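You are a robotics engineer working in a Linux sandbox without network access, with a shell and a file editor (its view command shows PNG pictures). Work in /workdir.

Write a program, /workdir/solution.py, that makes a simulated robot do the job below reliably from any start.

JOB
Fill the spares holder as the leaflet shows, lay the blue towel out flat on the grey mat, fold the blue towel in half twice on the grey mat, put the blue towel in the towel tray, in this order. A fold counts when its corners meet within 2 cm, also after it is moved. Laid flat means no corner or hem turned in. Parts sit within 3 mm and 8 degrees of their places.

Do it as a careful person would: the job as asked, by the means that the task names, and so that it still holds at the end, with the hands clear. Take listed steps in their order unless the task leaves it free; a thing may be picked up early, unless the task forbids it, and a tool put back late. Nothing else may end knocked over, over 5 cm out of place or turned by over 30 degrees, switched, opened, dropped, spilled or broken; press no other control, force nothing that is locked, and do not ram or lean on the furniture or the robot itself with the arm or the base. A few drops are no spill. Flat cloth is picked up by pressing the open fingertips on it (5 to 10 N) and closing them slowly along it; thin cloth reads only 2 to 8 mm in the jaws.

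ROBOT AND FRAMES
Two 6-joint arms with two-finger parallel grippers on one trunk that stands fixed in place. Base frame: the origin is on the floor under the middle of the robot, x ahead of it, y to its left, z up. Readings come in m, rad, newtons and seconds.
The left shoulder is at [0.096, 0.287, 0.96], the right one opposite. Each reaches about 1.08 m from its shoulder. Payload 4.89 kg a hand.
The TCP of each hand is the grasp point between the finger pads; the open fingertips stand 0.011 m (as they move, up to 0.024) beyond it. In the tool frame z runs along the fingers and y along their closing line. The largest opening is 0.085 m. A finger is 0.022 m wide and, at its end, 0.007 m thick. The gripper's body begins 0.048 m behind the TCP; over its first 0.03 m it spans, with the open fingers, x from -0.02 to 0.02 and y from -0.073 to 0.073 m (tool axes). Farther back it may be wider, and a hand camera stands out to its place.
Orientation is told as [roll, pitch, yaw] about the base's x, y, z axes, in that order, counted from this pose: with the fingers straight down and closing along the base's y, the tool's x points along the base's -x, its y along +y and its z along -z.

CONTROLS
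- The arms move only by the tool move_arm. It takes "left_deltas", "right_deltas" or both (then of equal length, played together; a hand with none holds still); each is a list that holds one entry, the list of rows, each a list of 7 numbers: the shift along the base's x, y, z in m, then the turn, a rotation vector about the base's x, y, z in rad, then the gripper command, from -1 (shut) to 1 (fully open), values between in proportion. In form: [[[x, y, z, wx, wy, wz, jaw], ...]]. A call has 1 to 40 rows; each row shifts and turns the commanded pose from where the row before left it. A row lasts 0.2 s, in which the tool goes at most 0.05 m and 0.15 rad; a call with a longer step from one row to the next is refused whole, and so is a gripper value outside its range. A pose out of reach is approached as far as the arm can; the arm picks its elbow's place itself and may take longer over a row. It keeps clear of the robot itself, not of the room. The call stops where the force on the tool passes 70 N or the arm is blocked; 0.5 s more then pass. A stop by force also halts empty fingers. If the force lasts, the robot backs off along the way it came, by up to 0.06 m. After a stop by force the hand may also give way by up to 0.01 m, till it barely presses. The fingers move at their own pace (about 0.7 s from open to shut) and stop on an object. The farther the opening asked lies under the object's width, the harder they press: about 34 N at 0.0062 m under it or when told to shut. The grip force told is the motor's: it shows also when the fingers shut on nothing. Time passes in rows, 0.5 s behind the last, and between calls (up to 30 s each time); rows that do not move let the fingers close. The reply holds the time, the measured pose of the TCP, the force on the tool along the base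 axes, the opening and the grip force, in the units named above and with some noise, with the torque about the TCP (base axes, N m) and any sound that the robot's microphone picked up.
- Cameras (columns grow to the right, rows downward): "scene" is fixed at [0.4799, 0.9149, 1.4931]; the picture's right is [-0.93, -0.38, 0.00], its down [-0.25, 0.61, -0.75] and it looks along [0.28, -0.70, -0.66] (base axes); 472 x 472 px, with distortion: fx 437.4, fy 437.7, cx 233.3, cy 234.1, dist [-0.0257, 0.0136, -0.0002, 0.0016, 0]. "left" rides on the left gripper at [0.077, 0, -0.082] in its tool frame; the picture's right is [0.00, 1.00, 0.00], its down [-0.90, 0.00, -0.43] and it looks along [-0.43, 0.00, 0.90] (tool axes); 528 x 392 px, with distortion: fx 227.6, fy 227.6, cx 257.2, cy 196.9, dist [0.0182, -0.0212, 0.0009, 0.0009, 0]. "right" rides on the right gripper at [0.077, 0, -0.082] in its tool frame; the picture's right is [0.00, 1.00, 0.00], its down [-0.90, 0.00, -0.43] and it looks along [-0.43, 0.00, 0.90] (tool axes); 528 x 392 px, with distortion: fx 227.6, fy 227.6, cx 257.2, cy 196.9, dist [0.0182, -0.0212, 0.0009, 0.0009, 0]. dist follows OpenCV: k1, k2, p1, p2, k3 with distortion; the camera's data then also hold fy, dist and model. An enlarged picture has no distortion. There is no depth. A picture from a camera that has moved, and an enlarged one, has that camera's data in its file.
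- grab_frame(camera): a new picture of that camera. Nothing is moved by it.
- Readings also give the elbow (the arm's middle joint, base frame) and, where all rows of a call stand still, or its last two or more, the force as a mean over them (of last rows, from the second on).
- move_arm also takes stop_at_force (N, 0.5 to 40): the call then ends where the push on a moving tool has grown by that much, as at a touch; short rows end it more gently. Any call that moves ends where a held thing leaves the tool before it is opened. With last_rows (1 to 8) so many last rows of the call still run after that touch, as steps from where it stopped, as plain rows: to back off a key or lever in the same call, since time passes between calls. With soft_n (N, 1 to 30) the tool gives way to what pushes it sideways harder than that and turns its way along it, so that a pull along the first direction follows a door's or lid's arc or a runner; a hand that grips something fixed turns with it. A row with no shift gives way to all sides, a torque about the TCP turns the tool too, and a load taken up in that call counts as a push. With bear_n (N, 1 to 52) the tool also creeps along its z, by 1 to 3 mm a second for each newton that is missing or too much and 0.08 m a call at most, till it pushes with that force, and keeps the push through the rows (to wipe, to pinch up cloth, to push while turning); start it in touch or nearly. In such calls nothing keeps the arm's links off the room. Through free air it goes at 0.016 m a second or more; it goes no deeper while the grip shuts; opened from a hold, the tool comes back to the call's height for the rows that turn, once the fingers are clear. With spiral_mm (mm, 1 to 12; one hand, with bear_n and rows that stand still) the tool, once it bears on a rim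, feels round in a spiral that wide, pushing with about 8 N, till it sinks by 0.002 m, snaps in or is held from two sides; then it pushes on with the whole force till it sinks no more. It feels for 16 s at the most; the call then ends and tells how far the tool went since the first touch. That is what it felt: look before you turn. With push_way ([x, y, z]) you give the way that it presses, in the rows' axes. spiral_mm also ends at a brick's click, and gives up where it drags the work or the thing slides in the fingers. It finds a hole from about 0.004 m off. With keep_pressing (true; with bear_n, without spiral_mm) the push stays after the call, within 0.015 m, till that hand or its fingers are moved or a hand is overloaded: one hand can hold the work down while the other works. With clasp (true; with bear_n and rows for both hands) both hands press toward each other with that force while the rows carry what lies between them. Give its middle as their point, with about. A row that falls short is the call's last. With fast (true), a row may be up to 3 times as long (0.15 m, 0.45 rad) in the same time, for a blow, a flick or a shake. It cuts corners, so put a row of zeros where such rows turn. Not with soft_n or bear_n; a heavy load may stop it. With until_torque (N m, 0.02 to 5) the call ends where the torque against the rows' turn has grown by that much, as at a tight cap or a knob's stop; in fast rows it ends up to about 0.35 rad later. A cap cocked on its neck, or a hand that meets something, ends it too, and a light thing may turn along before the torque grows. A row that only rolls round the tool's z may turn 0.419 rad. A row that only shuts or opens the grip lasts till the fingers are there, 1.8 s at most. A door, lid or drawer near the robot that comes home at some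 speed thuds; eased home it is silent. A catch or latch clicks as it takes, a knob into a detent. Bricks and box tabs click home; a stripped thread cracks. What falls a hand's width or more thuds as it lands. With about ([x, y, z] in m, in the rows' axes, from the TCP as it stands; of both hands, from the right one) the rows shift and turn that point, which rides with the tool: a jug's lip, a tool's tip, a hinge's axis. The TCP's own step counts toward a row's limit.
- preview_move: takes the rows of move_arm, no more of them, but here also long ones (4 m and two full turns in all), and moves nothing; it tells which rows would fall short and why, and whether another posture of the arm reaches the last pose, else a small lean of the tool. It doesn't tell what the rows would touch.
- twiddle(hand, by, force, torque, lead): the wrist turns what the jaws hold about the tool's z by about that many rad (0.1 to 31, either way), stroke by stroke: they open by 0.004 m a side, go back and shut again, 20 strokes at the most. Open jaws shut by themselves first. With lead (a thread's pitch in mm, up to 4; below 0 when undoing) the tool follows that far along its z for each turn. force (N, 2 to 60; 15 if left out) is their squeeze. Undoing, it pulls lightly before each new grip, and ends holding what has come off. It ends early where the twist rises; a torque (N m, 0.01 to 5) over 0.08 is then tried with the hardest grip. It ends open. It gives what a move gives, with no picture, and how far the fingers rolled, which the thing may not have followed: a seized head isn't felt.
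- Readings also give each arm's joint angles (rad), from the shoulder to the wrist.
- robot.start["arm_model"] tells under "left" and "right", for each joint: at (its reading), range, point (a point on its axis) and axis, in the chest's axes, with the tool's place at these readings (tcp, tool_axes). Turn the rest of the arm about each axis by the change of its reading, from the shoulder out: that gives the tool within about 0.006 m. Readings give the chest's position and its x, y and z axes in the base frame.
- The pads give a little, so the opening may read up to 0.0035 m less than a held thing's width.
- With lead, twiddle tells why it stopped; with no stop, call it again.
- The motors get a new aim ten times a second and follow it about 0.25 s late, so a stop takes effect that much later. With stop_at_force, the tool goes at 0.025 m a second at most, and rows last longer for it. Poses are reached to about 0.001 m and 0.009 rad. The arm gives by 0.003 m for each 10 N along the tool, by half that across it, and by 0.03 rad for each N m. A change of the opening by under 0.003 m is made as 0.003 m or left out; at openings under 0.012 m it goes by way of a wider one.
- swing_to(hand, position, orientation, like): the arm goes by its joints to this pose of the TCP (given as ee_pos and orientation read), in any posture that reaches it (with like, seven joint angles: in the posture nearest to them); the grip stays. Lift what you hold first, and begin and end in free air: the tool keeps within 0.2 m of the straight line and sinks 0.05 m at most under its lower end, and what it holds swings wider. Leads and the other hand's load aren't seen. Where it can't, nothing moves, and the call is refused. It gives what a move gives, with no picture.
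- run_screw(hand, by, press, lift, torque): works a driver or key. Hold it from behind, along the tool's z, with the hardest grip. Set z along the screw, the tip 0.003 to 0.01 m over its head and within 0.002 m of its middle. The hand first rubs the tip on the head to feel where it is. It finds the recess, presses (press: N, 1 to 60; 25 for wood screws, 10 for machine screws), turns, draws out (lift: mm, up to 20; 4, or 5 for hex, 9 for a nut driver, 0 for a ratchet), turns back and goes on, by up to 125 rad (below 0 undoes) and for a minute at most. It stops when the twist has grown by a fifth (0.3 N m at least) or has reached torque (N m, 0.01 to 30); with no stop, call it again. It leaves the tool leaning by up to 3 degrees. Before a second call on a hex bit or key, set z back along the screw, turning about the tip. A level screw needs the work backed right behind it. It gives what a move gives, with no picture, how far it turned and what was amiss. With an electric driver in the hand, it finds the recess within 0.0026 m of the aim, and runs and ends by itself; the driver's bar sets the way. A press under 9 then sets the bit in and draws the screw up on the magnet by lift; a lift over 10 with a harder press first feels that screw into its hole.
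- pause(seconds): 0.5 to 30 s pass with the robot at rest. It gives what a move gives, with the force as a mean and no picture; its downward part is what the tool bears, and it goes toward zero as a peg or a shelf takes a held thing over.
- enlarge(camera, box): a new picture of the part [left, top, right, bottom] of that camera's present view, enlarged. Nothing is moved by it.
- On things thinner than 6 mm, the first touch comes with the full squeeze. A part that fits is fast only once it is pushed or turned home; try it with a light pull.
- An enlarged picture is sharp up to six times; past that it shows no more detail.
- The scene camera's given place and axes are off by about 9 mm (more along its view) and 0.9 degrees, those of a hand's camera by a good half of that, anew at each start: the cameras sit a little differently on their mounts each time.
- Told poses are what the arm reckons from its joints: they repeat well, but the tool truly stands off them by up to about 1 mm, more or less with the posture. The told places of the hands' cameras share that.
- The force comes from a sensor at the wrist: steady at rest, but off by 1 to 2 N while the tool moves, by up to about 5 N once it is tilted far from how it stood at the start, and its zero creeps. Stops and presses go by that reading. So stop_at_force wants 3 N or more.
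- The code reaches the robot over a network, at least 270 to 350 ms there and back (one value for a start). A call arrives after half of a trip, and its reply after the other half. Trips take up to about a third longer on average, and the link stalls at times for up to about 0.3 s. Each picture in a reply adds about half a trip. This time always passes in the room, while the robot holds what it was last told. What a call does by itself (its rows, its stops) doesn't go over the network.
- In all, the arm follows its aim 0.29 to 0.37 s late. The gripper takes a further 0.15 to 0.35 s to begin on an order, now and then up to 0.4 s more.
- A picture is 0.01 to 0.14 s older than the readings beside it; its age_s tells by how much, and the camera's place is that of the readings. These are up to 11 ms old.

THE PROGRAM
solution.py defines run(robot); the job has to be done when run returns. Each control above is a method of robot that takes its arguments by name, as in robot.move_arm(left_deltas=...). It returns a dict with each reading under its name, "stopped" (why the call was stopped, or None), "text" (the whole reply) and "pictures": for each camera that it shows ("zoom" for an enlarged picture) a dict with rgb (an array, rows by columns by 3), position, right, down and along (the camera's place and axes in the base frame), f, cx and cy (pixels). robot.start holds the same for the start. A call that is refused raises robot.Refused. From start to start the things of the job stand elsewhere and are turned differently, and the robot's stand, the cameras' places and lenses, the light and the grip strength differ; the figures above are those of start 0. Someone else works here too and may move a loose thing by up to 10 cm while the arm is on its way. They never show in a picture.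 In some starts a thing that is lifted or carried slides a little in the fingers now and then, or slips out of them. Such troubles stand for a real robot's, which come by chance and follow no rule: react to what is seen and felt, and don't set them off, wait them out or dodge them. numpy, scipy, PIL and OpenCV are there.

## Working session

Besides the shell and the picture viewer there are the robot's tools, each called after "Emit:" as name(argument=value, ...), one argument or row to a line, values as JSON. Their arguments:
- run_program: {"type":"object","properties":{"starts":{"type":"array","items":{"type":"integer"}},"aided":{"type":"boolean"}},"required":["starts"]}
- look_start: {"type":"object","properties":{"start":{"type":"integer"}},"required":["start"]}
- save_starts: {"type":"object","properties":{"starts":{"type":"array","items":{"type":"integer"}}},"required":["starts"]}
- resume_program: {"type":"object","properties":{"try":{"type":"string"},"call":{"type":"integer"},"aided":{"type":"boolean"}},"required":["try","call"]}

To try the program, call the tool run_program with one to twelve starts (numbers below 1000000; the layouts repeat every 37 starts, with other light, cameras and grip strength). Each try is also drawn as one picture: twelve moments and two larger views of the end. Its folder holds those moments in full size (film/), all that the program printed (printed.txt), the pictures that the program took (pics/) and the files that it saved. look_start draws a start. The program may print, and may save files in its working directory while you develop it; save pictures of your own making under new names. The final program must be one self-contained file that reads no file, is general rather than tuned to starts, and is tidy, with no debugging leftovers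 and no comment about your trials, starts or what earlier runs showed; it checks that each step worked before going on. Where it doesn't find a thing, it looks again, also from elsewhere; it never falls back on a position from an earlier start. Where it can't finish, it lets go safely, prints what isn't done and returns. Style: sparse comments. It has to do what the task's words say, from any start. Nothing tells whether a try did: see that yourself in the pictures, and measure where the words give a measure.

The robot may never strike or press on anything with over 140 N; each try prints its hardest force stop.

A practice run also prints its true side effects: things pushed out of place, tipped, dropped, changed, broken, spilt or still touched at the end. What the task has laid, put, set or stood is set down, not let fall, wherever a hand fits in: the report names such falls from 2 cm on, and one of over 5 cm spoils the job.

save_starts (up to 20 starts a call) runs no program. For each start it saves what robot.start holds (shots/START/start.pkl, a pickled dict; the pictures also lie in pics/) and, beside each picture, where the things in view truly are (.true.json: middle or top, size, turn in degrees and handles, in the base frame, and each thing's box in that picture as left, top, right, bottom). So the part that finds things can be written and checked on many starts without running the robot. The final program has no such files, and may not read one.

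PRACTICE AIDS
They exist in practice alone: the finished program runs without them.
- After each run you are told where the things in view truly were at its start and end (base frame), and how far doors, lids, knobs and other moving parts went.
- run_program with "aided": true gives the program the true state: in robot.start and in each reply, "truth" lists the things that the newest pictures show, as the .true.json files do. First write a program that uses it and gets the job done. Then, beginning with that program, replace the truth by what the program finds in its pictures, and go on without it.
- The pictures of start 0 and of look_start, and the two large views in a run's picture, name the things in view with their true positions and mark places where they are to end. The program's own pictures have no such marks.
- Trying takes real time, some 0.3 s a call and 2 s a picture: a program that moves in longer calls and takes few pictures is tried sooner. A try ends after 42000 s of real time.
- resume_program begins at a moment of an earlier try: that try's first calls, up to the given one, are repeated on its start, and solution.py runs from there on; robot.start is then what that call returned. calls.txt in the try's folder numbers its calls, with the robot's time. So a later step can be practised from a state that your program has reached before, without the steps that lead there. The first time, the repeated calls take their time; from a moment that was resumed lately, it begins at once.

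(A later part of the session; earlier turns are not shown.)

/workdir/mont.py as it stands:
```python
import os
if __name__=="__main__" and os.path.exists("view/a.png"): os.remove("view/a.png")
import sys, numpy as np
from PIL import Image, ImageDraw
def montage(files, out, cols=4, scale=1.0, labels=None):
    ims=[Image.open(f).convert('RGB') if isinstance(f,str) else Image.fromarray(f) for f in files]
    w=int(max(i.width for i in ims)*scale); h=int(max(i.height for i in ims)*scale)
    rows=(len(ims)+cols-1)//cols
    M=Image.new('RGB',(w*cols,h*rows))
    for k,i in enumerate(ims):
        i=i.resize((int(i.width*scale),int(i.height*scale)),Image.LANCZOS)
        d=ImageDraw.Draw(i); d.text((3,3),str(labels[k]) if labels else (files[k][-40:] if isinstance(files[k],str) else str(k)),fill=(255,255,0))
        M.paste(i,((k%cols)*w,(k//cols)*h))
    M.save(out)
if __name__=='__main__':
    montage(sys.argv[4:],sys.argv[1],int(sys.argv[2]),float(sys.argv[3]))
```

Emit:
run_program(
  starts=[39,40,43,44,45,46,47,48,49,50,51,52],
  aided=true,
)

```text
start 39: the program ran to its end; ended at 1810 s after 757 calls; force stops 1, the hardest at 75 N; side effects: none; picture: runs/035_start39/film.png
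truly, at the start (base frame, m): wide torch cup middle [0.691, 0.378, 0.764], turned 5.0 degrees; wide torch cup middle [0.74, 0.31, 0.764], turned 121.0 degrees; gas lens middle [0.687, 0.176, 0.762], turned -89.0 degrees; gas lens middle [0.745, 0.41, 0.762], turned 42.0 degrees; gas lens middle [0.811, 0.25, 0.762], turned -147.0 degrees; small torch cup middle [0.686, 0.48, 0.763], turned 91.0 degrees; small torch cup middle [0.704, 0.261, 0.763], turned 88.0 degrees; small torch cup middle [0.786, 0.367, 0.763], turned -111.0 degrees; torch back cap middle [0.65, 0.194, 0.761], turned -32.0 degrees; torch back cap middle [0.757, 0.25, 0.761], turned -45.0 degrees; blue towel middle [0.702, -0.398, 0.757], its own corners [[0.681, -0.404, 0.741], [0.647, -0.457, 0.762], [0.685, -0.388, 0.776], [0.777, -0.312, 0.741]], 26% lying open; grey mat top [0.821, -0.05, 0.744], turned -90.0 degrees; towel tray top [0.973, -0.377, 0.744], turned -89.0 degrees; towel tray middle [0.973, -0.377, 0.755], turned -89.0 degrees
truly, at the end (base frame, m): wide torch cup middle [0.896, 0.325, 0.769], turned -48.0 degrees; wide torch cup middle [0.894, 0.372, 0.769], turned 127.0 degrees; gas lens middle [0.896, 0.195, 0.767], turned -71.0 degrees; gas lens middle [0.895, 0.28, 0.767], turned 47.0 degrees; gas lens middle [0.895, 0.238, 0.767], turned -134.0 degrees; small torch cup middle [0.848, 0.285, 0.769], turned 85.0 degrees; small torch cup middle [0.848, 0.373, 0.769], turned 99.0 degrees; small torch cup middle [0.848, 0.329, 0.769], turned -113.0 degrees; torch back cap middle [0.848, 0.196, 0.766], turned -27.0 degrees; torch back cap middle [0.848, 0.239, 0.766], turned -45.0 degrees; blue towel middle [0.735, 0.046, 0.76], its own corners [[0.722, 0.025, 0.746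], [0.761, -0.062, 0.756], [0.841, 0.067, 0.745], [0.789, 0.081, 0.746]], 26% lying open; grey mat top [0.821, -0.05, 0.744], turned -90.0 degrees; towel tray top [0.973, -0.377, 0.744], turned -89.0 degrees
Starting over, because the overhanging corners would not be picked up.
Starting over, because the hands would get in each other's way.
Starting over, because the hands would get in each other's way.
Starting over, because the hands would get in each other's way.
Not done: lay the towel out flat; fold the towel in half twice; put the towel in the tray.

start 40: the program ran to its end; ended at 668 s after 287 calls; force stops 0; side effects: none; picture: runs/035_start40/film.png
truly, at the start (base frame, m): wide torch cup middle [0.662, 0.274, 0.764], turned -68.0 degrees; wide torch cup middle [0.731, 0.523, 0.764], turned 66.0 degrees; gas lens middle [0.725, 0.305, 0.762], turned 122.0 degrees; gas lens middle [0.61, 0.211, 0.762], turned -109.0 degrees; gas lens middle [0.658, 0.331, 0.762], turned 57.0 degrees; small torch cup middle [0.649, 0.453, 0.763], turned 165.0 degrees; small torch cup middle [0.769, 0.317, 0.763], turned -27.0 degrees; small torch cup middle [0.716, 0.444, 0.763], turned -19.0 degrees; torch back cap middle [0.707, 0.401, 0.761], turned -24.0 degrees; torch back cap middle [0.749, 0.372, 0.761], turned 107.0 degrees; blue towel middle [0.718, -0.394, 0.757], its own corners [[0.696, -0.399, 0.741], [0.7, -0.478, 0.745], [0.681, -0.431, 0.778], [0.807, -0.306, 0.741]], 28% lying open; grey mat top [0.821, 0.0, 0.744], turned -90.0 degrees; towel tray top [0.971, -0.345, 0.744], turned -90.0 degrees
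truly, at the end (base frame, m): wide torch cup middle [0.895, 0.374, 0.769], turned -106.0 degrees; wide torch cup middle [0.894, 0.422, 0.769], turned 57.0 degrees; gas lens middle [0.895, 0.246, 0.767], turned 136.0 degrees; gas lens middle [0.895, 0.287, 0.767], turned -92.0 degrees; gas lens middle [0.894, 0.33, 0.767], turned 57.0 degrees; small torch cup middle [0.848, 0.379, 0.769], turned 159.0 degrees; small torch cup middle [0.848, 0.423, 0.769], turned -18.0 degrees; small torch cup middle [0.847, 0.334, 0.769], turned -18.0 degrees; torch back cap middle [0.847, 0.289, 0.766], turned -31.0 degrees; torch back cap middle [0.848, 0.246, 0.766], turned 98.0 degrees; blue towel middle [0.957, -0.349, 0.748], its own corners [[0.893, -0.284, 0.756], [0.874, -0.283, 0.745], [0.879, -0.279, 0.753], [0.892, -0.283, 0.753]], 28% lying open; grey mat top [0.821, 0.0, 0.744], turned -90.0 degrees; towel tray top [0.971, -0.345, 0.744], turned -90.0 degrees
The job is done.

start 43: the program ran to its end; ended at 2494 s after 1062 calls; force stops 0; side effects: none; picture: runs/035_start43/film.png
truly, at the start (base frame, m): wide torch cup middle [0.788, 0.308, 0.764], turned 91.0 degrees; wide torch cup middle [0.718, 0.379, 0.764], turned -155.0 degrees; gas lens middle [0.709, 0.324, 0.762], turned -46.0 degrees; gas lens middle [0.745, 0.456, 0.762], turned 60.0 degrees; gas lens middle [0.653, 0.358, 0.762], turned -138.0 degrees; small torch cup middle [0.661, 0.484, 0.763], turned 116.0 degrees; small torch cup middle [0.91, 0.536, 0.763], turned -67.0 degrees; small torch cup middle [0.744, 0.508, 0.763], turned -62.0 degrees; torch back cap middle [0.765, 0.417, 0.761], turned 82.0 degrees; torch back cap middle [0.828, 0.262, 0.761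], turned -165.0 degrees; blue towel middle [0.714, -0.3, 0.757], its own corners [[0.696, -0.297, 0.741], [0.65, -0.346, 0.762], [0.658, -0.325, 0.76], [0.816, -0.24, 0.741]], 24% lying open; grey mat top [0.821, 0.05, 0.744], turned -90.0 degrees; towel tray top [0.971, -0.295, 0.744], turned -90.0 degrees
truly, at the end (base frame, m): wide torch cup middle [0.896, 0.473, 0.769], turned 102.0 degrees; wide torch cup middle [0.895, 0.424, 0.769], turned -90.0 degrees; gas lens middle [0.895, 0.38, 0.767], turned -39.0 degrees; gas lens middle [0.896, 0.296, 0.767], turned 76.0 degrees; gas lens middle [0.895, 0.337, 0.767], turned -137.0 degrees; small torch cup middle [0.847, 0.384, 0.769], turned 108.0 degrees; small torch cup middle [0.848, 0.429, 0.769], turned -74.0 degrees; small torch cup middle [0.848, 0.473, 0.769], turned -64.0 degrees; torch back cap middle [0.847, 0.339, 0.766], turned 77.0 degrees; torch back cap middle [0.847, 0.295, 0.766], turned -162.0 degrees; blue towel middle [0.843, 0.071, 0.749], its own corners [[0.944, -0.069, 0.745], [0.698, -0.028, 0.749], [0.737, 0.146, 0.753], [0.861, 0.117, 0.757]], 62% lying open; grey mat top [0.821, 0.05, 0.744], turned -90.0 degrees; towel tray top [0.971, -0.295, 0.744], turned -90.0 degrees
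Starting over, because the towel's corners don't meet.
Starting over, because the towel is no longer where it lay.
Starting over, because the towel is no longer where it lay.
Starting over, because the hands would get in each other's way.
Starting over, because the overhanging corners would not be picked up.
Not done: lay the towel out flat; fold the towel in half twice; put the towel in the tray.

start 44: the program ran to its end; ended at 2256 s after 947 calls; force stops 1, the hardest at 70 N; side effects: none; picture: runs/035_start44/film.png
truly, at the start (base frame, m): wide torch cup middle [0.728, 0.294, 0.764], turned -89.0 degrees; wide torch cup middle [0.806, 0.317, 0.764], turned 99.0 degrees; gas lens middle [0.72, 0.523, 0.762], turned 103.0 degrees; gas lens middle [0.751, 0.427, 0.762], turned 38.0 degrees; gas lens middle [0.669, 0.302, 0.762], turned -34.0 degrees; small torch cup middle [0.951, 0.441, 0.763], turned 65.0 degrees; small torch cup middle [0.791, 0.407, 0.763], turned 179.0 degrees; small torch cup middle [0.675, 0.231, 0.763], turned -108.0 degrees; torch back cap middle [0.7, 0.479, 0.761], turned 96.0 degrees; torch back cap middle [0.729, 0.368, 0.761], turned 124.0 degrees; blue towel middle [0.71, -0.327, 0.757], its own corners [[0.69, -0.336, 0.741], [0.649, -0.386, 0.767], [0.698, -0.313, 0.778], [0.795, -0.24, 0.741]], 27% lying open; grey mat top [0.821, 0.0, 0.744], turned -90.0 degrees; towel tray top [0.971, -0.345, 0.744], turned -90.0 degrees
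truly, at the end (base frame, m): wide torch cup middle [0.896, 0.423, 0.769], turned -79.0 degrees; wide torch cup middle [0.896, 0.374, 0.769], turned 48.0 degrees; gas lens middle [0.895, 0.287, 0.767], turned -101.0 degrees; gas lens middle [0.896, 0.329, 0.767], turned 62.0 degrees; gas lens middle [0.895, 0.245, 0.767], turned -24.0 degrees; small torch cup middle [0.846, 0.334, 0.768], turned 57.0 degrees; small torch cup middle [0.847, 0.422, 0.769], turned -180.0 degrees; small torch cup middle [0.847, 0.378, 0.769], turned -93.0 degrees; torch back cap middle [0.847, 0.289, 0.766], turned 81.0 degrees; torch back cap middle [0.848, 0.245, 0.766], turned 116.0 degrees; blue towel middle [0.848, 0.064, 0.751], its own corners [[0.921, -0.107, 0.754], [0.844, 0.079, 0.77], [0.689, 0.166, 0.763], [0.86, 0.139, 0.747]], 38% lying open; grey mat top [0.821, 0.0, 0.744], turned -90.0 degrees; towel tray top [0.971, -0.345, 0.744], turned -90.0 degrees
holder: the gas lens slipped from the fingers
holder: the fingers met something beside the gas lens
Starting over, because stopped in row 10 (left hand): the held thing left the tool; the commanded pose is now the measured one.
Starting over, because the hands would get in each other's way.
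Starting over, because the hands would get in each other's way.
Starting over, because the hands would get in each other's way.
Not done: lay the towel out flat; fold the towel in half twice; put the towel in the tray.

start 45: the program ran to its end; ended at 660 s after 287 calls; force stops 0; side effects: none; picture: runs/035_start45/film.png
truly, at the start (base frame, m): wide torch cup middle [0.668, 0.314, 0.764], turned 2.0 degrees; wide torch cup middle [0.735, 0.473, 0.764], turned -166.0 degrees; gas lens middle [0.837, 0.515, 0.762], turned -136.0 degrees; gas lens middle [0.695, 0.389, 0.762], turned -129.0 degrees; gas lens middle [0.754, 0.272, 0.762], turned 14.0 degrees; small torch cup middle [0.851, 0.206, 0.763], turned 160.0 degrees; small torch cup middle [0.758, 0.397, 0.763], turned -149.0 degrees; small torch cup middle [0.74, 0.517, 0.763], turned -92.0 degrees; torch back cap middle [0.634, 0.241, 0.761], turned -77.0 degrees; torch back cap middle [0.641, 0.416, 0.761], turned 123.0 degrees; blue towel middle [0.725, -0.329, 0.756], its own corners [[0.701, -0.334, 0.741], [0.698, -0.406, 0.758], [0.691, -0.37, 0.768], [0.801, -0.249, 0.741]], 28% lying open; grey mat top [0.821, 0.0, 0.744], turned -90.0 degrees; towel tray top [0.971, -0.345, 0.744], turned -90.0 degrees
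truly, at the end (base frame, m): wide torch cup middle [0.895, 0.422, 0.769], turned 12.0 degrees; wide torch cup middle [0.896, 0.375, 0.769], turned 106.0 degrees; gas lens middle [0.896, 0.329, 0.767], turned -144.0 degrees; gas lens middle [0.896, 0.245, 0.767], turned -124.0 degrees; gas lens middle [0.895, 0.287, 0.767], turned 16.0 degrees; small torch cup middle [0.847, 0.335, 0.769], turned 169.0 degrees; small torch cup middle [0.848, 0.379, 0.769], turned -149.0 degrees; small torch cup middle [0.846, 0.422, 0.769], turned -100.0 degrees; torch back cap middle [0.848, 0.29, 0.766], turned -68.0 degrees; torch back cap middle [0.848, 0.245, 0.766], turned 111.0 degrees; blue towel middle [0.96, -0.348, 0.748], its own corners [[0.891, -0.279, 0.753], [0.886, -0.282, 0.749], [0.89, -0.28, 0.749], [0.89, -0.278, 0.751]], 26% lying open; grey mat top [0.821, 0.0, 0.744], turned -90.0 degrees; towel tray top [0.971, -0.345, 0.744], turned -90.0 degrees
The job is done.

start 46: the program ran to its end; ended at 685 s after 278 calls; force stops 0; side effects: none; picture: runs/035_start46/film.png
truly, at the start (base frame, m): wide torch cup middle [0.809, 0.452, 0.764], turned 16.0 degrees; wide torch cup middle [0.639, 0.214, 0.764], turned 86.0 degrees; gas lens middle [0.701, 0.32, 0.762], turned -171.0 degrees; gas lens middle [0.759, 0.366, 0.762], turned 137.0 degrees; gas lens middle [0.697, 0.508, 0.762], turned 137.0 degrees; small torch cup middle [0.652, 0.315, 0.763], turned -34.0 degrees; small torch cup middle [0.719, 0.279, 0.763], turned -32.0 degrees; small torch cup middle [0.697, 0.184, 0.763], turned 146.0 degrees; torch back cap middle [0.783, 0.27, 0.761], turned 87.0 degrees; torch back cap middle [0.762, 0.195, 0.761], turned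 42.0 degrees; blue towel middle [0.739, -0.404, 0.757], its own corners [[0.717, -0.408, 0.741], [0.687, -0.466, 0.755], [0.683, -0.451, 0.759], [0.837, -0.312, 0.741]], 26% lying open; grey mat top [0.821, -0.05, 0.744], turned -90.0 degrees; towel tray top [0.971, -0.395, 0.744], turned -90.0 degrees; towel tray middle [0.971, -0.395, 0.755], turned -90.0 degrees
truly, at the end (base frame, m): wide torch cup middle [0.895, 0.324, 0.769], turned -45.0 degrees; wide torch cup middle [0.896, 0.373, 0.769], turned 102.0 degrees; gas lens middle [0.895, 0.195, 0.767], turned -145.0 degrees; gas lens middle [0.894, 0.28, 0.767], turned 143.0 degrees; gas lens middle [0.896, 0.237, 0.767], turned 128.0 degrees; small torch cup middle [0.848, 0.328, 0.769], turned -31.0 degrees; small torch cup middle [0.847, 0.372, 0.769], turned -14.0 degrees; small torch cup middle [0.846, 0.284, 0.769], turned 168.0 degrees; torch back cap middle [0.847, 0.239, 0.766], turned 86.0 degrees; torch back cap middle [0.848, 0.196, 0.766], turned 45.0 degrees; blue towel middle [0.953, -0.391, 0.749], its own corners [[0.874, -0.332, 0.754], [0.876, -0.335, 0.746], [0.877, -0.333, 0.747], [0.869, -0.33, 0.748]], 26% lying open; grey mat top [0.821, -0.05, 0.744], turned -90.0 degrees; towel tray top [0.971, -0.395, 0.744], turned -90.0 degrees
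The job is done.

start 47: the program ran to its end; ended at 668 s after 279 calls; force stops 0; side effects: none; picture: runs/035_start47/film.png
truly, at the start (base frame, m): wide torch cup middle [0.689, 0.39, 0.764], turned 172.0 degrees; wide torch cup middle [0.741, 0.451, 0.764], turned 10.0 degrees; gas lens middle [0.707, 0.284, 0.762], turned 6.0 degrees; gas lens middle [0.858, 0.496, 0.762], turned -151.0 degrees; gas lens middle [0.779, 0.271, 0.762], turned 70.0 degrees; small torch cup middle [0.722, 0.338, 0.763], turned 122.0 degrees; small torch cup middle [0.731, 0.377, 0.763], turned 90.0 degrees; small torch cup middle [0.651, 0.24, 0.763], turned -68.0 degrees; torch back cap middle [0.652, 0.329, 0.761], turned -102.0 degrees; torch back cap middle [0.686, 0.466, 0.761], turned -122.0 degrees; blue towel middle [0.739, -0.354, 0.757], its own corners [[0.721, -0.36, 0.741], [0.684, -0.41, 0.756], [0.687, -0.391, 0.76], [0.81, -0.264, 0.741]], 25% lying open; grey mat top [0.821, 0.0, 0.744], turned -90.0 degrees; towel tray top [0.973, -0.331, 0.744], turned -90.0 degrees
truly, at the end (base frame, m): wide torch cup middle [0.896, 0.375, 0.769], turned 123.0 degrees; wide torch cup middle [0.894, 0.422, 0.769], turned 9.0 degrees; gas lens middle [0.895, 0.246, 0.767], turned 21.0 degrees; gas lens middle [0.896, 0.33, 0.767], turned -160.0 degrees; gas lens middle [0.894, 0.289, 0.767], turned 79.0 degrees; small torch cup middle [0.846, 0.378, 0.769], turned 77.0 degrees; small torch cup middle [0.847, 0.334, 0.769], turned 89.0 degrees; small torch cup middle [0.847, 0.422, 0.769], turned -51.0 degrees; torch back cap middle [0.847, 0.291, 0.766], turned -102.0 degrees; torch back cap middle [0.848, 0.247, 0.766], turned -139.0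 degrees; blue towel middle [0.954, -0.335, 0.748], its own corners [[0.878, -0.279, 0.753], [0.874, -0.275, 0.746], [0.874, -0.272, 0.747], [0.875, -0.275, 0.749]], 26% lying open; grey mat top [0.821, 0.0, 0.744], turned -90.0 degrees; towel tray top [0.973, -0.331, 0.744], turned -90.0 degrees
The job is done.

start 48: the program ran to its end; ended at 816 s after 325 calls; force stops 0; side effects: none; picture: runs/035_start48/film.png
truly, at the start (base frame, m): wide torch cup middle [0.916, 0.501, 0.764], turned 17.0 degrees; wide torch cup middle [0.635, 0.381, 0.764], turned 23.0 degrees; gas lens middle [0.654, 0.264, 0.762], turned 2.0 degrees; gas lens middle [0.754, 0.248, 0.762], turned 51.0 degrees; gas lens middle [0.727, 0.38, 0.762], turned 128.0 degrees; small torch cup middle [0.684, 0.41, 0.763], turned -1.0 degrees; small torch cup middle [0.761, 0.293, 0.763], turned -43.0 degrees; small torch cup middle [0.72, 0.336, 0.763], turned -170.0 degrees; torch back cap middle [0.652, 0.225, 0.761], turned 134.0 degrees; torch back cap middle [0.753, 0.465, 0.761], turned -42.0 degrees; blue towel middle [0.727, -0.341, 0.757], its own corners [[0.705, -0.339, 0.741], [0.665, -0.397, 0.755], [0.669, -0.358, 0.768], [0.821, -0.259, 0.741]], 26% lying open; grey mat top [0.821, 0.0, 0.744], turned -90.0 degrees; towel tray top [0.971, -0.345, 0.744], turned -90.0 degrees; towel tray middle [0.971, -0.345, 0.755], turned -90.0 degrees
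truly, at the end (base frame, m): wide torch cup middle [0.895, 0.374, 0.769], turned -40.0 degrees; wide torch cup middle [0.896, 0.422, 0.769], turned 27.0 degrees; gas lens middle [0.896, 0.288, 0.767], turned 57.0 degrees; gas lens middle [0.895, 0.329, 0.767], turned 57.0 degrees; gas lens middle [0.894, 0.246, 0.767], turned 100.0 degrees; small torch cup middle [0.848, 0.423, 0.769], turned -13.0 degrees; small torch cup middle [0.847, 0.378, 0.768], turned -36.0 degrees; small torch cup middle [0.846, 0.334, 0.769], turned -168.0 degrees; torch back cap middle [0.848, 0.29, 0.766], turned 144.0 degrees; torch back cap middle [0.848, 0.246, 0.766], turned -58.0 degrees; blue towel middle [0.954, -0.345, 0.748], its own corners [[0.881, -0.282, 0.753], [0.873, -0.286, 0.745], [0.876, -0.281, 0.745], [0.876, -0.281, 0.749]], 26% lying open; grey mat top [0.821, 0.0, 0.744], turned -90.0 degrees; towel tray top [0.971, -0.345, 0.744], turned -90.0 degrees
The job is done.

start 49: the program ran to its end; ended at 1060 s after 435 calls; force stops 0; side effects: none; picture: runs/035_start49/film.png
truly, at the start (base frame, m): wide torch cup middle [0.714, 0.247, 0.764], turned -164.0 degrees; wide torch cup middle [0.702, 0.401, 0.764], turned -145.0 degrees; gas lens middle [0.719, 0.324, 0.762], turned -139.0 degrees; gas lens middle [0.833, 0.334, 0.762], turned -134.0 degrees; gas lens middle [0.721, 0.149, 0.762], turned 71.0 degrees; small torch cup middle [0.901, 0.365, 0.763], turned -31.0 degrees; small torch cup middle [0.81, 0.186, 0.763], turned 43.0 degrees; small torch cup middle [0.765, 0.3, 0.763], turned -9.0 degrees; torch back cap middle [0.853, 0.413, 0.761], turned 40.0 degrees; torch back cap middle [0.812, 0.227, 0.761],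 turned 82.0 degrees; blue towel middle [0.797, -0.514, 0.756], its own corners [[0.767, -0.522, 0.741], [0.74, -0.575, 0.767], [0.753, -0.545, 0.762], [0.863, -0.417, 0.741]], 28% lying open; grey mat top [0.871, -0.1, 0.744], turned -90.0 degrees; towel tray top [1.021, -0.445, 0.744], turned -90.0 degrees
truly, at the end (base frame, m): wide torch cup middle [0.945, 0.323, 0.769], turned -150.0 degrees; wide torch cup middle [0.945, 0.275, 0.769], turned 157.0 degrees; gas lens middle [0.945, 0.229, 0.767], turned -126.0 degrees; gas lens middle [0.945, 0.188, 0.767], turned -124.0 degrees; gas lens middle [0.946, 0.146, 0.767], turned 91.0 degrees; small torch cup middle [0.896, 0.234, 0.769], turned -79.0 degrees; small torch cup middle [0.898, 0.278, 0.769], turned 91.0 degrees; small torch cup middle [0.897, 0.322, 0.769], turned -6.0 degrees; torch back cap middle [0.898, 0.146, 0.766], turned 22.0 degrees; torch back cap middle [0.898, 0.19, 0.766], turned 81.0 degrees; blue towel middle [1.04, -0.461, 0.749], its own corners [[0.971, -0.385, 0.745], [0.983, -0.405, 0.753], [0.975, -0.386, 0.753], [0.969, -0.388, 0.748]], 26% lying open; grey mat top [0.871, -0.1, 0.744], turned -90.0 degrees; towel tray top [1.021, -0.445, 0.744], turned -90.0 degrees
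The job is done.

start 50: the program ran to its end; ended at 1066 s after 441 calls; force stops 0; side effects: none; picture: runs/035_start50/film.png
truly, at the start (base frame, m): wide torch cup middle [0.681, 0.172, 0.764], turned -5.0 degrees; wide torch cup middle [0.804, 0.175, 0.764], turned 165.0 degrees; gas lens middle [1.019, 0.408, 0.762], turned -10.0 degrees; gas lens middle [0.8, 0.269, 0.762], turned -66.0 degrees; gas lens middle [0.738, 0.233, 0.762], turned -155.0 degrees; small torch cup middle [0.716, 0.283, 0.763], turned -84.0 degrees; small torch cup middle [0.788, 0.226, 0.763], turned -172.0 degrees; small torch cup middle [0.691, 0.231, 0.763], turned 41.0 degrees; torch back cap middle [0.846, 0.182, 0.761], turned 9.0 degrees; torch back cap middle [0.759, 0.368, 0.761], turned 25.0 degrees; blue towel middle [0.753, -0.431, 0.755], its own corners [[0.729, -0.438, 0.741], [0.697, -0.497, 0.755], [0.7, -0.474, 0.755], [0.839, -0.344, 0.741]], 27% lying open; grey mat top [0.871, -0.05, 0.744], turned -90.0 degrees; towel tray top [1.021, -0.395, 0.744], turned -90.0 degrees
truly, at the end (base frame, m): wide torch cup middle [0.946, 0.373, 0.769], turned 14.0 degrees; wide torch cup middle [0.944, 0.325, 0.769], turned 127.0 degrees; gas lens middle [0.946, 0.195, 0.767], turned -10.0 degrees; gas lens middle [0.946, 0.237, 0.767], turned -98.0 degrees; gas lens middle [0.946, 0.279, 0.767], turned -132.0 degrees; small torch cup middle [0.897, 0.284, 0.769], turned -72.0 degrees; small torch cup middle [0.898, 0.373, 0.769], turned -159.0 degrees; small torch cup middle [0.896, 0.328, 0.769], turned 53.0 degrees; torch back cap middle [0.898, 0.24, 0.766], turned 13.0 degrees; torch back cap middle [0.898, 0.195, 0.766], turned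 15.0 degrees; blue towel middle [1.038, -0.402, 0.748], its own corners [[0.967, -0.325, 0.747], [0.97, -0.333, 0.746], [0.97, -0.332, 0.745], [0.967, -0.328, 0.753]], 26% lying open; grey mat top [0.871, -0.05, 0.744], turned -90.0 degrees; towel tray top [1.021, -0.395, 0.744], turned -90.0 degrees
Starting over, because the towel's corners don't meet.
The job is done.

start 51: the program ran to its end; ended at 811 s after 347 calls; force stops 0; side effects: none; picture: runs/035_start51/film.png
truly, at the start (base frame, m): wide torch cup middle [0.689, 0.318, 0.764], turned -164.0 degrees; wide torch cup middle [0.764, 0.204, 0.764], turned 88.0 degrees; gas lens middle [0.812, 0.445, 0.762], turned 85.0 degrees; gas lens middle [0.687, 0.417, 0.762], turned 85.0 degrees; gas lens middle [0.639, 0.178, 0.762], turned 112.0 degrees; small torch cup middle [0.705, 0.246, 0.763], turned -45.0 degrees; small torch cup middle [0.69, 0.176, 0.763], turned -102.0 degrees; small torch cup middle [0.701, 0.367, 0.763], turned -17.0 degrees; torch back cap middle [0.631, 0.338, 0.761], turned -112.0 degrees; torch back cap middle [0.784, 0.38, 0.761], turned -36.0 degrees; blue towel middle [0.717, -0.387, 0.757], its own corners [[0.698, -0.396, 0.741], [0.691, -0.466, 0.765], [0.684, -0.381, 0.772], [0.794, -0.292, 0.741]], 27% lying open; grey mat top [0.821, -0.05, 0.744], turned -90.0 degrees; towel tray top [0.971, -0.395, 0.744], turned -90.0 degrees
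truly, at the end (base frame, m): wide torch cup middle [0.896, 0.372, 0.769], turned -157.0 degrees; wide torch cup middle [0.896, 0.325, 0.769], turned 48.0 degrees; gas lens middle [0.895, 0.279, 0.767], turned 86.0 degrees; gas lens middle [0.896, 0.196, 0.767], turned 100.0 degrees; gas lens middle [0.896, 0.237, 0.767], turned 138.0 degrees; small torch cup middle [0.847, 0.372, 0.769], turned -33.0 degrees; small torch cup middle [0.848, 0.328, 0.769], turned -86.0 degrees; small torch cup middle [0.848, 0.284, 0.769], turned -11.0 degrees; torch back cap middle [0.847, 0.195, 0.766], turned -120.0 degrees; torch back cap middle [0.848, 0.239, 0.766], turned -46.0 degrees; blue towel middle [0.958, -0.397, 0.748], its own corners [[0.886, -0.336, 0.754], [0.879, -0.329, 0.748], [0.879, -0.329, 0.75], [0.884, -0.336, 0.75]], 27% lying open; grey mat top [0.821, -0.05, 0.744], turned -90.0 degrees; towel tray top [0.971, -0.395, 0.744], turned -90.0 degrees
holder: the gas lens slipped from the fingers
holder: the fingers met something beside the gas lens
holder: the gas lens slipped from the fingers
The job is done.

start 52: the program ran to its end; ended at 686 s after 287 calls; force stops 0; side effects: none; picture: runs/035_start52/film.png
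truly, at the start (base frame, m): wide torch cup middle [0.655, 0.475, 0.764], turned 8.0 degrees; wide torch cup middle [0.709, 0.324, 0.764], turned 55.0 degrees; gas lens middle [0.797, 0.291, 0.762], turned 13.0 degrees; gas lens middle [0.698, 0.388, 0.762], turned -3.0 degrees; gas lens middle [0.641, 0.328, 0.762], turned -56.0 degrees; small torch cup middle [0.767, 0.446, 0.763], turned -177.0 degrees; small torch cup middle [0.791, 0.368, 0.763], turned 146.0 degrees; small torch cup middle [0.66, 0.287, 0.763], turned 174.0 degrees; torch back cap middle [0.922, 0.565, 0.761], turned 83.0 degrees; torch back cap middle [0.763, 0.525, 0.761], turned -90.0 degrees; blue towel middle [0.709, -0.289, 0.758], its own corners [[0.686, -0.294, 0.741], [0.665, -0.356, 0.759], [0.686, -0.27, 0.778], [0.816, -0.231, 0.741]], 26% lying open; grey mat top [0.821, 0.05, 0.744], turned -90.0 degrees; towel tray top [0.971, -0.295, 0.744], turned -90.0 degrees
truly, at the end (base frame, m): wide torch cup middle [0.896, 0.425, 0.769], turned 64.0 degrees; wide torch cup middle [0.896, 0.473, 0.769], turned 64.0 degrees; gas lens middle [0.895, 0.338, 0.767], turned 25.0 degrees; gas lens middle [0.896, 0.379, 0.767], turned 8.0 degrees; gas lens middle [0.895, 0.295, 0.767], turned -43.0 degrees; small torch cup middle [0.847, 0.384, 0.769], turned 180.0 degrees; small torch cup middle [0.848, 0.429, 0.769], turned 150.0 degrees; small torch cup middle [0.848, 0.472, 0.769], turned -169.0 degrees; torch back cap middle [0.847, 0.339, 0.766], turned 69.0 degrees; torch back cap middle [0.847, 0.295, 0.766], turned -107.0 degrees; blue towel middle [0.952, -0.29, 0.749], its own corners [[0.877, -0.229, 0.755], [0.878, -0.224, 0.745], [0.879, -0.225, 0.747], [0.877, -0.225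, 0.755]], 26% lying open; grey mat top [0.821, 0.05, 0.744], turned -90.0 degrees; towel tray top [0.971, -0.295, 0.744], turned -90.0 degrees
The job is done.
```

```bash
cd /workdir; cp -r src src_v10; python3 res.py 035; for s in 39 40 43 44 45 46 47 48 49 50 51 52; do echo == $s; grep -hE "FLAT|^# far" runs/035_start$s/log.txt | sed -E 's/# survey ([0-9]+) share [0-9.]+ truth [0-9.]+/\1/; s/skew.*//; s/# far [0-9]+//' | tr '\n' ' ' | sed -E 's/ ([0-9]{3,4} \|)/\n\1/g'; echo; done
```

```text
== 39 (4835s): L355 .99 .94 T .91 .89 .86 T 1.01 .98 .97 <246 be picked up> L339 <303 each other's way> L331 L333 <382 each other's way> L333 L384 L263 L267 L360 .82 .80 .78 T .93 .97 .95 T .91 .84 T 1.00 .97 .95 T .91 L367 L297 L298 L320 <750 each other's way>
== 40 (1270s): L349 .99 .99 T F.0 
   f1@227 10,11 162x286/522 (13,1) (5,10) | f2@263 11 140x170/252 (8,6) | tr@281 22 141x174/272 (7,2)
== 43 (6688s): L345 .98 .99 T F.0 
   f1@227 5,6 161x285/522 (3,2) (2,7) | f2@263 10 141x170/251 (9,7) | tr@281 21 148x175/279 <281 corners don't meet> L188 L292 <347 where it lay> L254 L309 L329 .75 L334 <455 where it lay> L285 L292 L346 <545 each other's way> L319 L364 L348 L337 L349 L357 L326 L366 .74 L330 L313 L354 .94 i .94 .93 <996 be picked up> L360
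== 44 (5819s): <53 from the fingers> <76 the gas lens> L364 <260 the measured one> L336 .79 L287 L330 L306 L306 L277 L325 <490 each other's way> L349 L336 .72 i .83 .79 T .98 .96 .97 T .98 i .98 .99 T .99 .98 .96 T .99 L347 <750 each other's way> FORCE@752 L337 <800 each other's way> L274 L302 L331 L340
== 45 (1318s): L341 .98 .99 T F99 
   f1@227 2,9 162x286/523 (3,2) (3,4) | f2@263 9 138x164/251 (7,7) | tr@281 7 140x169/257 (7,10)
== 46 (1283s): L364 .98 .99 T F.0 
   f1@218 5,8 162x285/519 (8,2) (2,2) | f2@254 13 151x168/261 (12,10) | tr@272 9 143x164/254 (3,1)
== 47 (1250s): L337 .92 .92 T F.0 
   f1@219 4,8 160x286/522 (2,3) (2,3) | f2@255 5 136x166/248 (5,3) | tr@273 10 140x167/257 (3,1)
== 48 (1632s): L336 .97 .95 T 1.01 1.00 T F.0 F99 T F.0 
   f1@265 5,11 160x291/521 (11,6) (2,3) | f2@301 11 139x169/252 (11,12) | tr@319 12 139x168/257 (7,1)
== 49 (2595s): L338 L351 .70 L357 L364 .90 i .95 .96 T F99 
   f1@375 10,16 160x287/513 (1,1) (1,2) | f2@411 19 141x163/250 (3,6) | tr@429 25 142x174/270 (2,2)
== 50 (2406s): L353 .99 1.01 1.01 T F.0 
   f1@227 4,9 164x289/528 (2,1) (6,4) | f2@263 9 140x168/260 (3,3) | tr@281 12 141x180/263 <281 corners don't meet> L343 .94 .97 T F.0 
   f1@381 5,9 163x286/526 (3,1) (2,2) | f2@417 12 143x166/265 (6,7) | tr@435 9 142x173/262 (1,2)
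== 51 (1362s): <73 from the fingers> <86 the gas lens> <119 from the fingers> L362 .98 .99 T F.0 
   f1@287 3,8 162x286/522 (1,1) (3,1) | f2@323 8 138x167/254 (2,7) | tr@341 12 141x172/265 (1,2)
== 52 (1275s): L355 .97 .99 T F.0 
   f1@227 4,7 162x286/521 (12,3) (6,2) | f2@263 11 136x168/254 (7,6) | tr@281 11 139x169/260 (4,2)
== 39

== 40
210 | 5/1 z1 | 5/5 z9 | 3/3 z1 | 1/0 z4 [276 317 276 316]   left 2.1  right 1.5 
== 43
210 | -0/0 z6 | 5/3 z1 | 6/5 z1 | 3/3 z1 [277 316 277 318]   left 2.4  right 1.0441 
== 44

== 45
210 | 3/2 z1 | 5/3 z3 | 7/6 z1 | 2/3 z1 [273 315 279 314]   left 0.0398  right -1.0598 
== 46
201 | -1/2 z6 | 2/2 z8 | 4/4 z1 | 4/2 z1 [275 313 275 314]   left 0.9325  right 1.0337 
== 47
202 | 4/3 z1 | 2/1 z2 | 3/2 z1 | 3/3 z1 [275 317 274 312]   left 1.2648  right 1.267 
== 48
230 | -2/6 z15 | 6/7 z11 | 2/2 z1 | -4/7 z16 [277 316 274 314] 
235 | -2/7 z15 | 5/3 z0 | 4/3 z-13 | -5/6 z17 [278 314 275 314] 
248 | 8/5 z4 | 2/1 z1 | 4/3 z1 | 2/2 z1 [279 318 276 314]   left 7.1  right 0.0634 
== 49
358 | -0/1 z5 | 3/0 z1 | -0/2 z1 | 6/13 z4 [273 317 268 313]   left 0.6823  right 13.0 
== 50
210 | -3/2 z5 | 4/3 z1 | 8/9 z1 | 2/2 z1 [277 316 279 319]   left -0.037  right -0.0076
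364 | 6/1 z1 | 3/2 z1 | 1/0 z3 | 2/3 z1 [279 314 275 315]   left 2.6  right -0.3446 
== 51
270 | 7/1 z1 | 3/1 z1 | 6/6 z1 | 3/3 z3 [274 318 277 319]   left 1.8  right 3.3 
== 52
210 | -4/3 z7 | 6/5 z1 | 4/2 z1 | 3/4 z1 [276 314 275 314]   left -0.0081  right -0.5053 
```

```bash
cd /workdir && cat dn.py | head -20; grep "^#" runs/035_start39/log.txt | sed -n '/# survey/,$p' | grep -v "^# tip" | sed -E 's/ truth / t/; s/share //; s/survey/S/' | cut -c1-150 | head -90; grep -h "STOP" runs/035_start39/log.txt | grep -v "stop_at_force\|spiral" | cut -c1-400
```

```text
"""dn.py cols scale run_start:n,n,... -> montage of survey dumps by call number"""
import sys,os,cv2,numpy as np
from mont import montage
out=[]
import glob
if os.path.exists('view/a.png'): os.remove('view/a.png')
for a in sys.argv[3:]:
    run,ns=a.split(':')
    for n in ns.split(','):
        im=cv2.imread(max(f for f in glob.glob(f'runs/{run[:3]}_start{run[4:]}/d_*.png') if int(f[-7:-4])<=int(n)))[...,::-1]
        out.append((np.clip((im.astype(float)-30)*1.8,0,255).astype(np.uint8)[90:,50:470],run+' '+n))
if os.path.exists('view/a.png'): os.remove('view/a.png')
montage([s[0] for s in out],'view/a.png',int(sys.argv[1]),float(sys.argv[2]),[s[1] for s in out])
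# S 137 0.243 t0.26
# grip 145 0.032 [('right', 0.0025, 0.0)]
# S 149 0.429 t0.42
# length 149 0.3549
# grip 156 0.032 [('left', 0.0021, 0.0)]
# span 164 0.342 1.05
# S 171 0.562 t0.51
# grip 176 0.042 [('left', 0.0021, 0.04)]
# apart 176 0.1979
# span 182 0.2175 1.2
# S 187 0.992 t0.98 | 3/22 z21 | 1/1 z2 | 3/4 z5 | 27/40 z21 [273 318 273 313] skew 7 mid [-47   4] 
# overhang 187 [-28, -31]
# S 192 0.947 t0.93 | 0/18 z18 | 13/10 z-20 | -3/3 z-41 | 26/41 z21 [275 320 275 288] skew -13 mid [-95  38] 
# overhang 192 [16, 27]
# grip 196 clamp True 0.0014 [('left', 0.0029, 1.33), ('right', 0.0021, 1.29)]
# span 201 0.2408 1.1
# turned 204
# S 206 0.910 t0.89 | -5/13 z19 | 2/1 z1 | 5/5 z1 | 4/50 z3 [275 297 276 275] skew 14 mid [-17  -1] 
# overhang 206 [-53, -75]
# S 211 0.898 t0.87 | -4/15 z18 | 3/13 z-3 | 11/10 z-18 | 4/49 z3 [276 283 277 275] skew 25 mid [-95   7] 
# overhang 211 [4, 21]
# S 216 0.865 t0.85 | -5/12 z19 | 10/15 z-27 | 17/18 z-28 | 5/50 z3 [274 281 279 272] skew 20 mid [-98   8] 
# overhang 216 [13, 16]
# grip 220 clamp True -0.0002 [('left', 0.0025, 1.39), ('right', 0.008, 1.23)]
# span 227 0.2545 3.0
# turned 230
# S 232 1.011 t0.98 | 2/13 z15 | 5/8 z12 | 3/1 z1 | 15/28 z26 [277 315 276 316] skew -3 mid [-9 16] 
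# overhang 232 [-60, -58]
# S 237 0.985 t0.95 | 3/14 z15 | 3/14 z-3 | 4/2 z-13 | 18/30 z27 [280 294 276 316] skew 15 mid [-79  14] 
# overhang 237 [-4, 18]
# S 242 0.979 t0.94 | 1/14 z15 | 5/15 z-4 | 4/3 z-16 | 18/32 z27 [276 297 277 314] skew 4 mid [-85  15] 
# overhang 242 [5, 18]
# grip 246 clamp True 0.0006 [('left', 0.0, 1.37), ('right', 0.0015, 1.23)]
# trouble 246 the overhanging corners would not be picked up
# S 253 0.541 t0.54
# grip 261 0.032 [('right', 0.0, 0.14)]
# grip 268 0.042 [('right', 0.0101, 0.0)]
# S 272 0.447 t0.45
# length 272 0.3387
# grip 279 0.032 [('left', 0.0, 0.12)]
# grip 286 0.042 [('left', 0.0021, 0.14)]
# span 291 0.3021 0.9
# S 298 0.525 t0.52
# grip 303 0.042 [('left', 0.0021, 0.04)]
# apart 303 0.1519
# trouble 303 the hands would get in each other's way
# S 310 0.353 t0.34
# grip 318 0.032 [('right', 0.0036, 0.14)]
# S 322 0.457 t0.45
# length 322 0.3312
# grip 334 0.032 [('right', 0.0, 0.0)]
# grip 341 0.042 [('right', 0.0032, 0.0)]
# S 345 0.349 t0.37
# length 345 0.3333
# grip 352 0.032 [('left', 0.0008, 0.0)]
# grip 359 0.042 [('left', 0.0, 0.0)]
# grip 366 0.051 [('left', 0.0051, 0.0)]
# span 370 0.2883 1.1
# S 377 0.463 t0.45
# grip 382 0.042 [('left', 0.0025, 0.04)]
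# apart 382 0.1502
# trouble 382 the hands would get in each other's way
# S 389 0.478 t0.48
# grip 397 0.032 [('right', 0.0015, 0.0)]
# S 400 0.394 t0.41
# length 400 0.3333
# grip 412 0.032 [('right', 0.0015, 0.0)]
# S 416 0.510 t0.51
# length 416 0.3843
# grip 423 0.032 [('left', 0.0, 0.0)]
# grip 430 0.042 [('left', 0.0, 0.0)]
# grip 437 0.051 [('left', 0.0025, 0.0)]
# span 442 0.3379 1.15
# S 449 0.485 t0.47
# grip 454 0.042 [('left', 0.004, 0.04)]
# apart 454 0.1727
# span 457 0.1864 1.8
# S 462 0.433 t0.42
# grip 470 0.032 [('right', 0.0015, 0.0)]
# S 473 0.264 t0.29
# length 473 0.2628
# grip 485 0.032 [('right', 0.004, 0.0)]
# S 489 0.342 t0.33
# length 489 0.2667
# grip 501 0.032 [('right', 0.0021, 0.0)]
# S 505 0.387 t0.39
# length 505 0.3595
# grip 512 0.032 [('left', 0.0, 0.0)]
# grip 519 0.042 [('left', 0.0025, 0.0)]
# span 522 0.3069 0.9
261 move_arm wall 1171 t 641.8 | r [0.8315, 0.0636, 0.7844] F [1.0, 0.3, -1.3] w 0.0  STOP stopped in row 2 (right hand): the held thing left the tool; the commanded pose is now the measured one
305 move_arm wall 1528 t 735.6 | l [0.8496, 0.0701, 0.8476] F [-0.9, -0.2, -0.8] w 0.0021 | r [0.8508, -0.1693, 0.8474] F [1.1, -0.2, -0.2] w 0.0  STOP stopped in row 12 (right hand): the held thing left the tool; the commanded pose is now the measured one
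359 move_arm wall 1847 t 852.9 | l [0.7175, -0.1906, 0.7828] F [-0.3, 0.5, -0.4] w 0.0  STOP stopped in row 2 (left hand): the held thing left the tool; the commanded pose is now the measured one
430 move_arm wall 2415 t 1004.9 | l [0.7399, -0.1474, 0.7835] F [0.0, 0.4, -0.4] w 0.0  STOP stopped in row 2 (left hand): the held thing left the tool; the commanded pose is now the measured one
752 move_arm wall 4808 t 1800.2 | l [0.8462, -0.0108, 0.8244] F [-0.3, 1.1, 1.2] w 0.0032 | r [0.8561, -0.1545, 0.8476] F [1.7, -0.2, 0.2] w 0.0  STOP stopped in row 12 (right hand): the force on the tool passed its limit at 75 N (the readings are from after the stop); the commanded pose is now the measured one
```

```bash
cd /workdir && python3 dn.py 5 0.72 035_39:171,187,192,206,211,216,232,237,242,253,272,298,310,322,345,377,389,416,449,462; grep "^#" runs/035_start44/log.txt | sed -n '/# survey/,$p' | grep -v "^# tip" | sed -E 's/ truth / t/; s/share //; s/survey/S/' | cut -c1-130 | head -14; grep -h "STOP" runs/035_start44/log.txt | grep -v "stop_at_force\|spiral" | cut -c1-250; sed -n '/^750 /,/^753 /p' runs/035_start39/log.txt | cut -c1-200
```

```text
# S 221 0.254 t0.27
# grip 229 0.032 [('right', 0.0021, 0.0)]
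# S 233 0.426 t0.42
# length 233 0.364
# grip 240 0.032 [('left', 0.0032, 0.0)]
# span 247 0.3435 0.85
# S 254 0.530 t0.49
# grip 259 0.042 [('left', 0.0021, 0.04)]
# apart 259 0.1919
# trouble 260 stopped in row 10 (left hand): the held thing left the tool; the commanded pose is now the measured one
# S 267 0.381 t0.38
# grip 275 0.032 [('right', 0.0021, 0.0)]
# S 279 0.444 t0.44
# length 279 0.3356
53 move_arm wall 118 t 119.4 | l [0.771, 0.4678, 0.8587] F [-0.3, 0.2, -0.1] w 0.0  STOP stopped in row 6 (left hand): the held thing left the tool; the commanded pose is now the measured one
260 move_arm wall 747 t 641.0 | l [0.7468, 0.0099, 0.9739] F [1.0, 0.4, -0.2] w 0.0003 | r [0.8191, -0.1556, 0.978] F [0.4, -0.3, -0.4] w 0.0021  STOP stopped in row 10 (left hand): the held thing left the tool; the commanded pose is now the measured
492 move_arm wall 2537 t 1173.6 | l [0.85, 0.1213, 0.8476] F [-0.1, 1.3, 0.3] w 0.0 | r [0.8494, -0.1198, 0.8467] F [0.4, -0.2, -0.5] w 0.0024  STOP stopped in row 12 (left hand): the held thing left the tool; the commanded pose is now the measured o
752 move_arm wall 4367 t 1802.8 | l [0.8453, 0.0983, 0.8488] F [0.4, 2.4, 0.0] w 0.0 | r [0.848, -0.0979, 0.8497] F [0.9, 0.2, -0.6] w 0.0021  STOP stopped in row 12 (right hand): the force on the tool passed its limit at 70 N (the readings are from 
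878 move_arm wall 5292 t 2095.2 | l [0.7936, -0.0026, 0.7839] F [0.1, 2.0, -0.5] w 0.0  STOP stopped in row 2 (left hand): the held thing left the tool; the commanded pose is now the measured one
750 move_arm wall 4782 t 1795.7 | l [0.8637, -0.1248, 0.7862] F [-1.3, -0.1, 0.1] w 0.0036 
# grip 750 0.042 [('left', 0.0036, 0.3)]
# apart 750 0.0841
# trouble 750 the hands would get in each other's way
751 move_arm wall 4790 t 1797.1 | l [0.8627, -0.1245, 0.816] F [-1.2, 0.1, 0.4] w 0.0036 | r [0.8802, -0.2136, 0.8481] F [1.1, 0.4, -1.7] w 0.0015  TEXT left hand out of reach, approached as far as th
752 move_arm wall 4808 t 1800.2 | l [0.8462, -0.0108, 0.8244] F [-0.3, 1.1, 1.2] w 0.0032 | r [0.8561, -0.1545, 0.8476] F [1.7, -0.2, 0.2] w 0.0  STOP stopped in row 12 (right hand): the force on the 
753 move_arm wall 4821 t 1802.3 | l [0.6797, 0.0682, 0.7859] F [0.4, -0.1, 0.9] w 0.0032 | r [0.6796, -0.17, 0.7849] F [1.5, 0.0, -0.5] w 0.0  TEXT stops so far: 1, the hardest at 75 N
```

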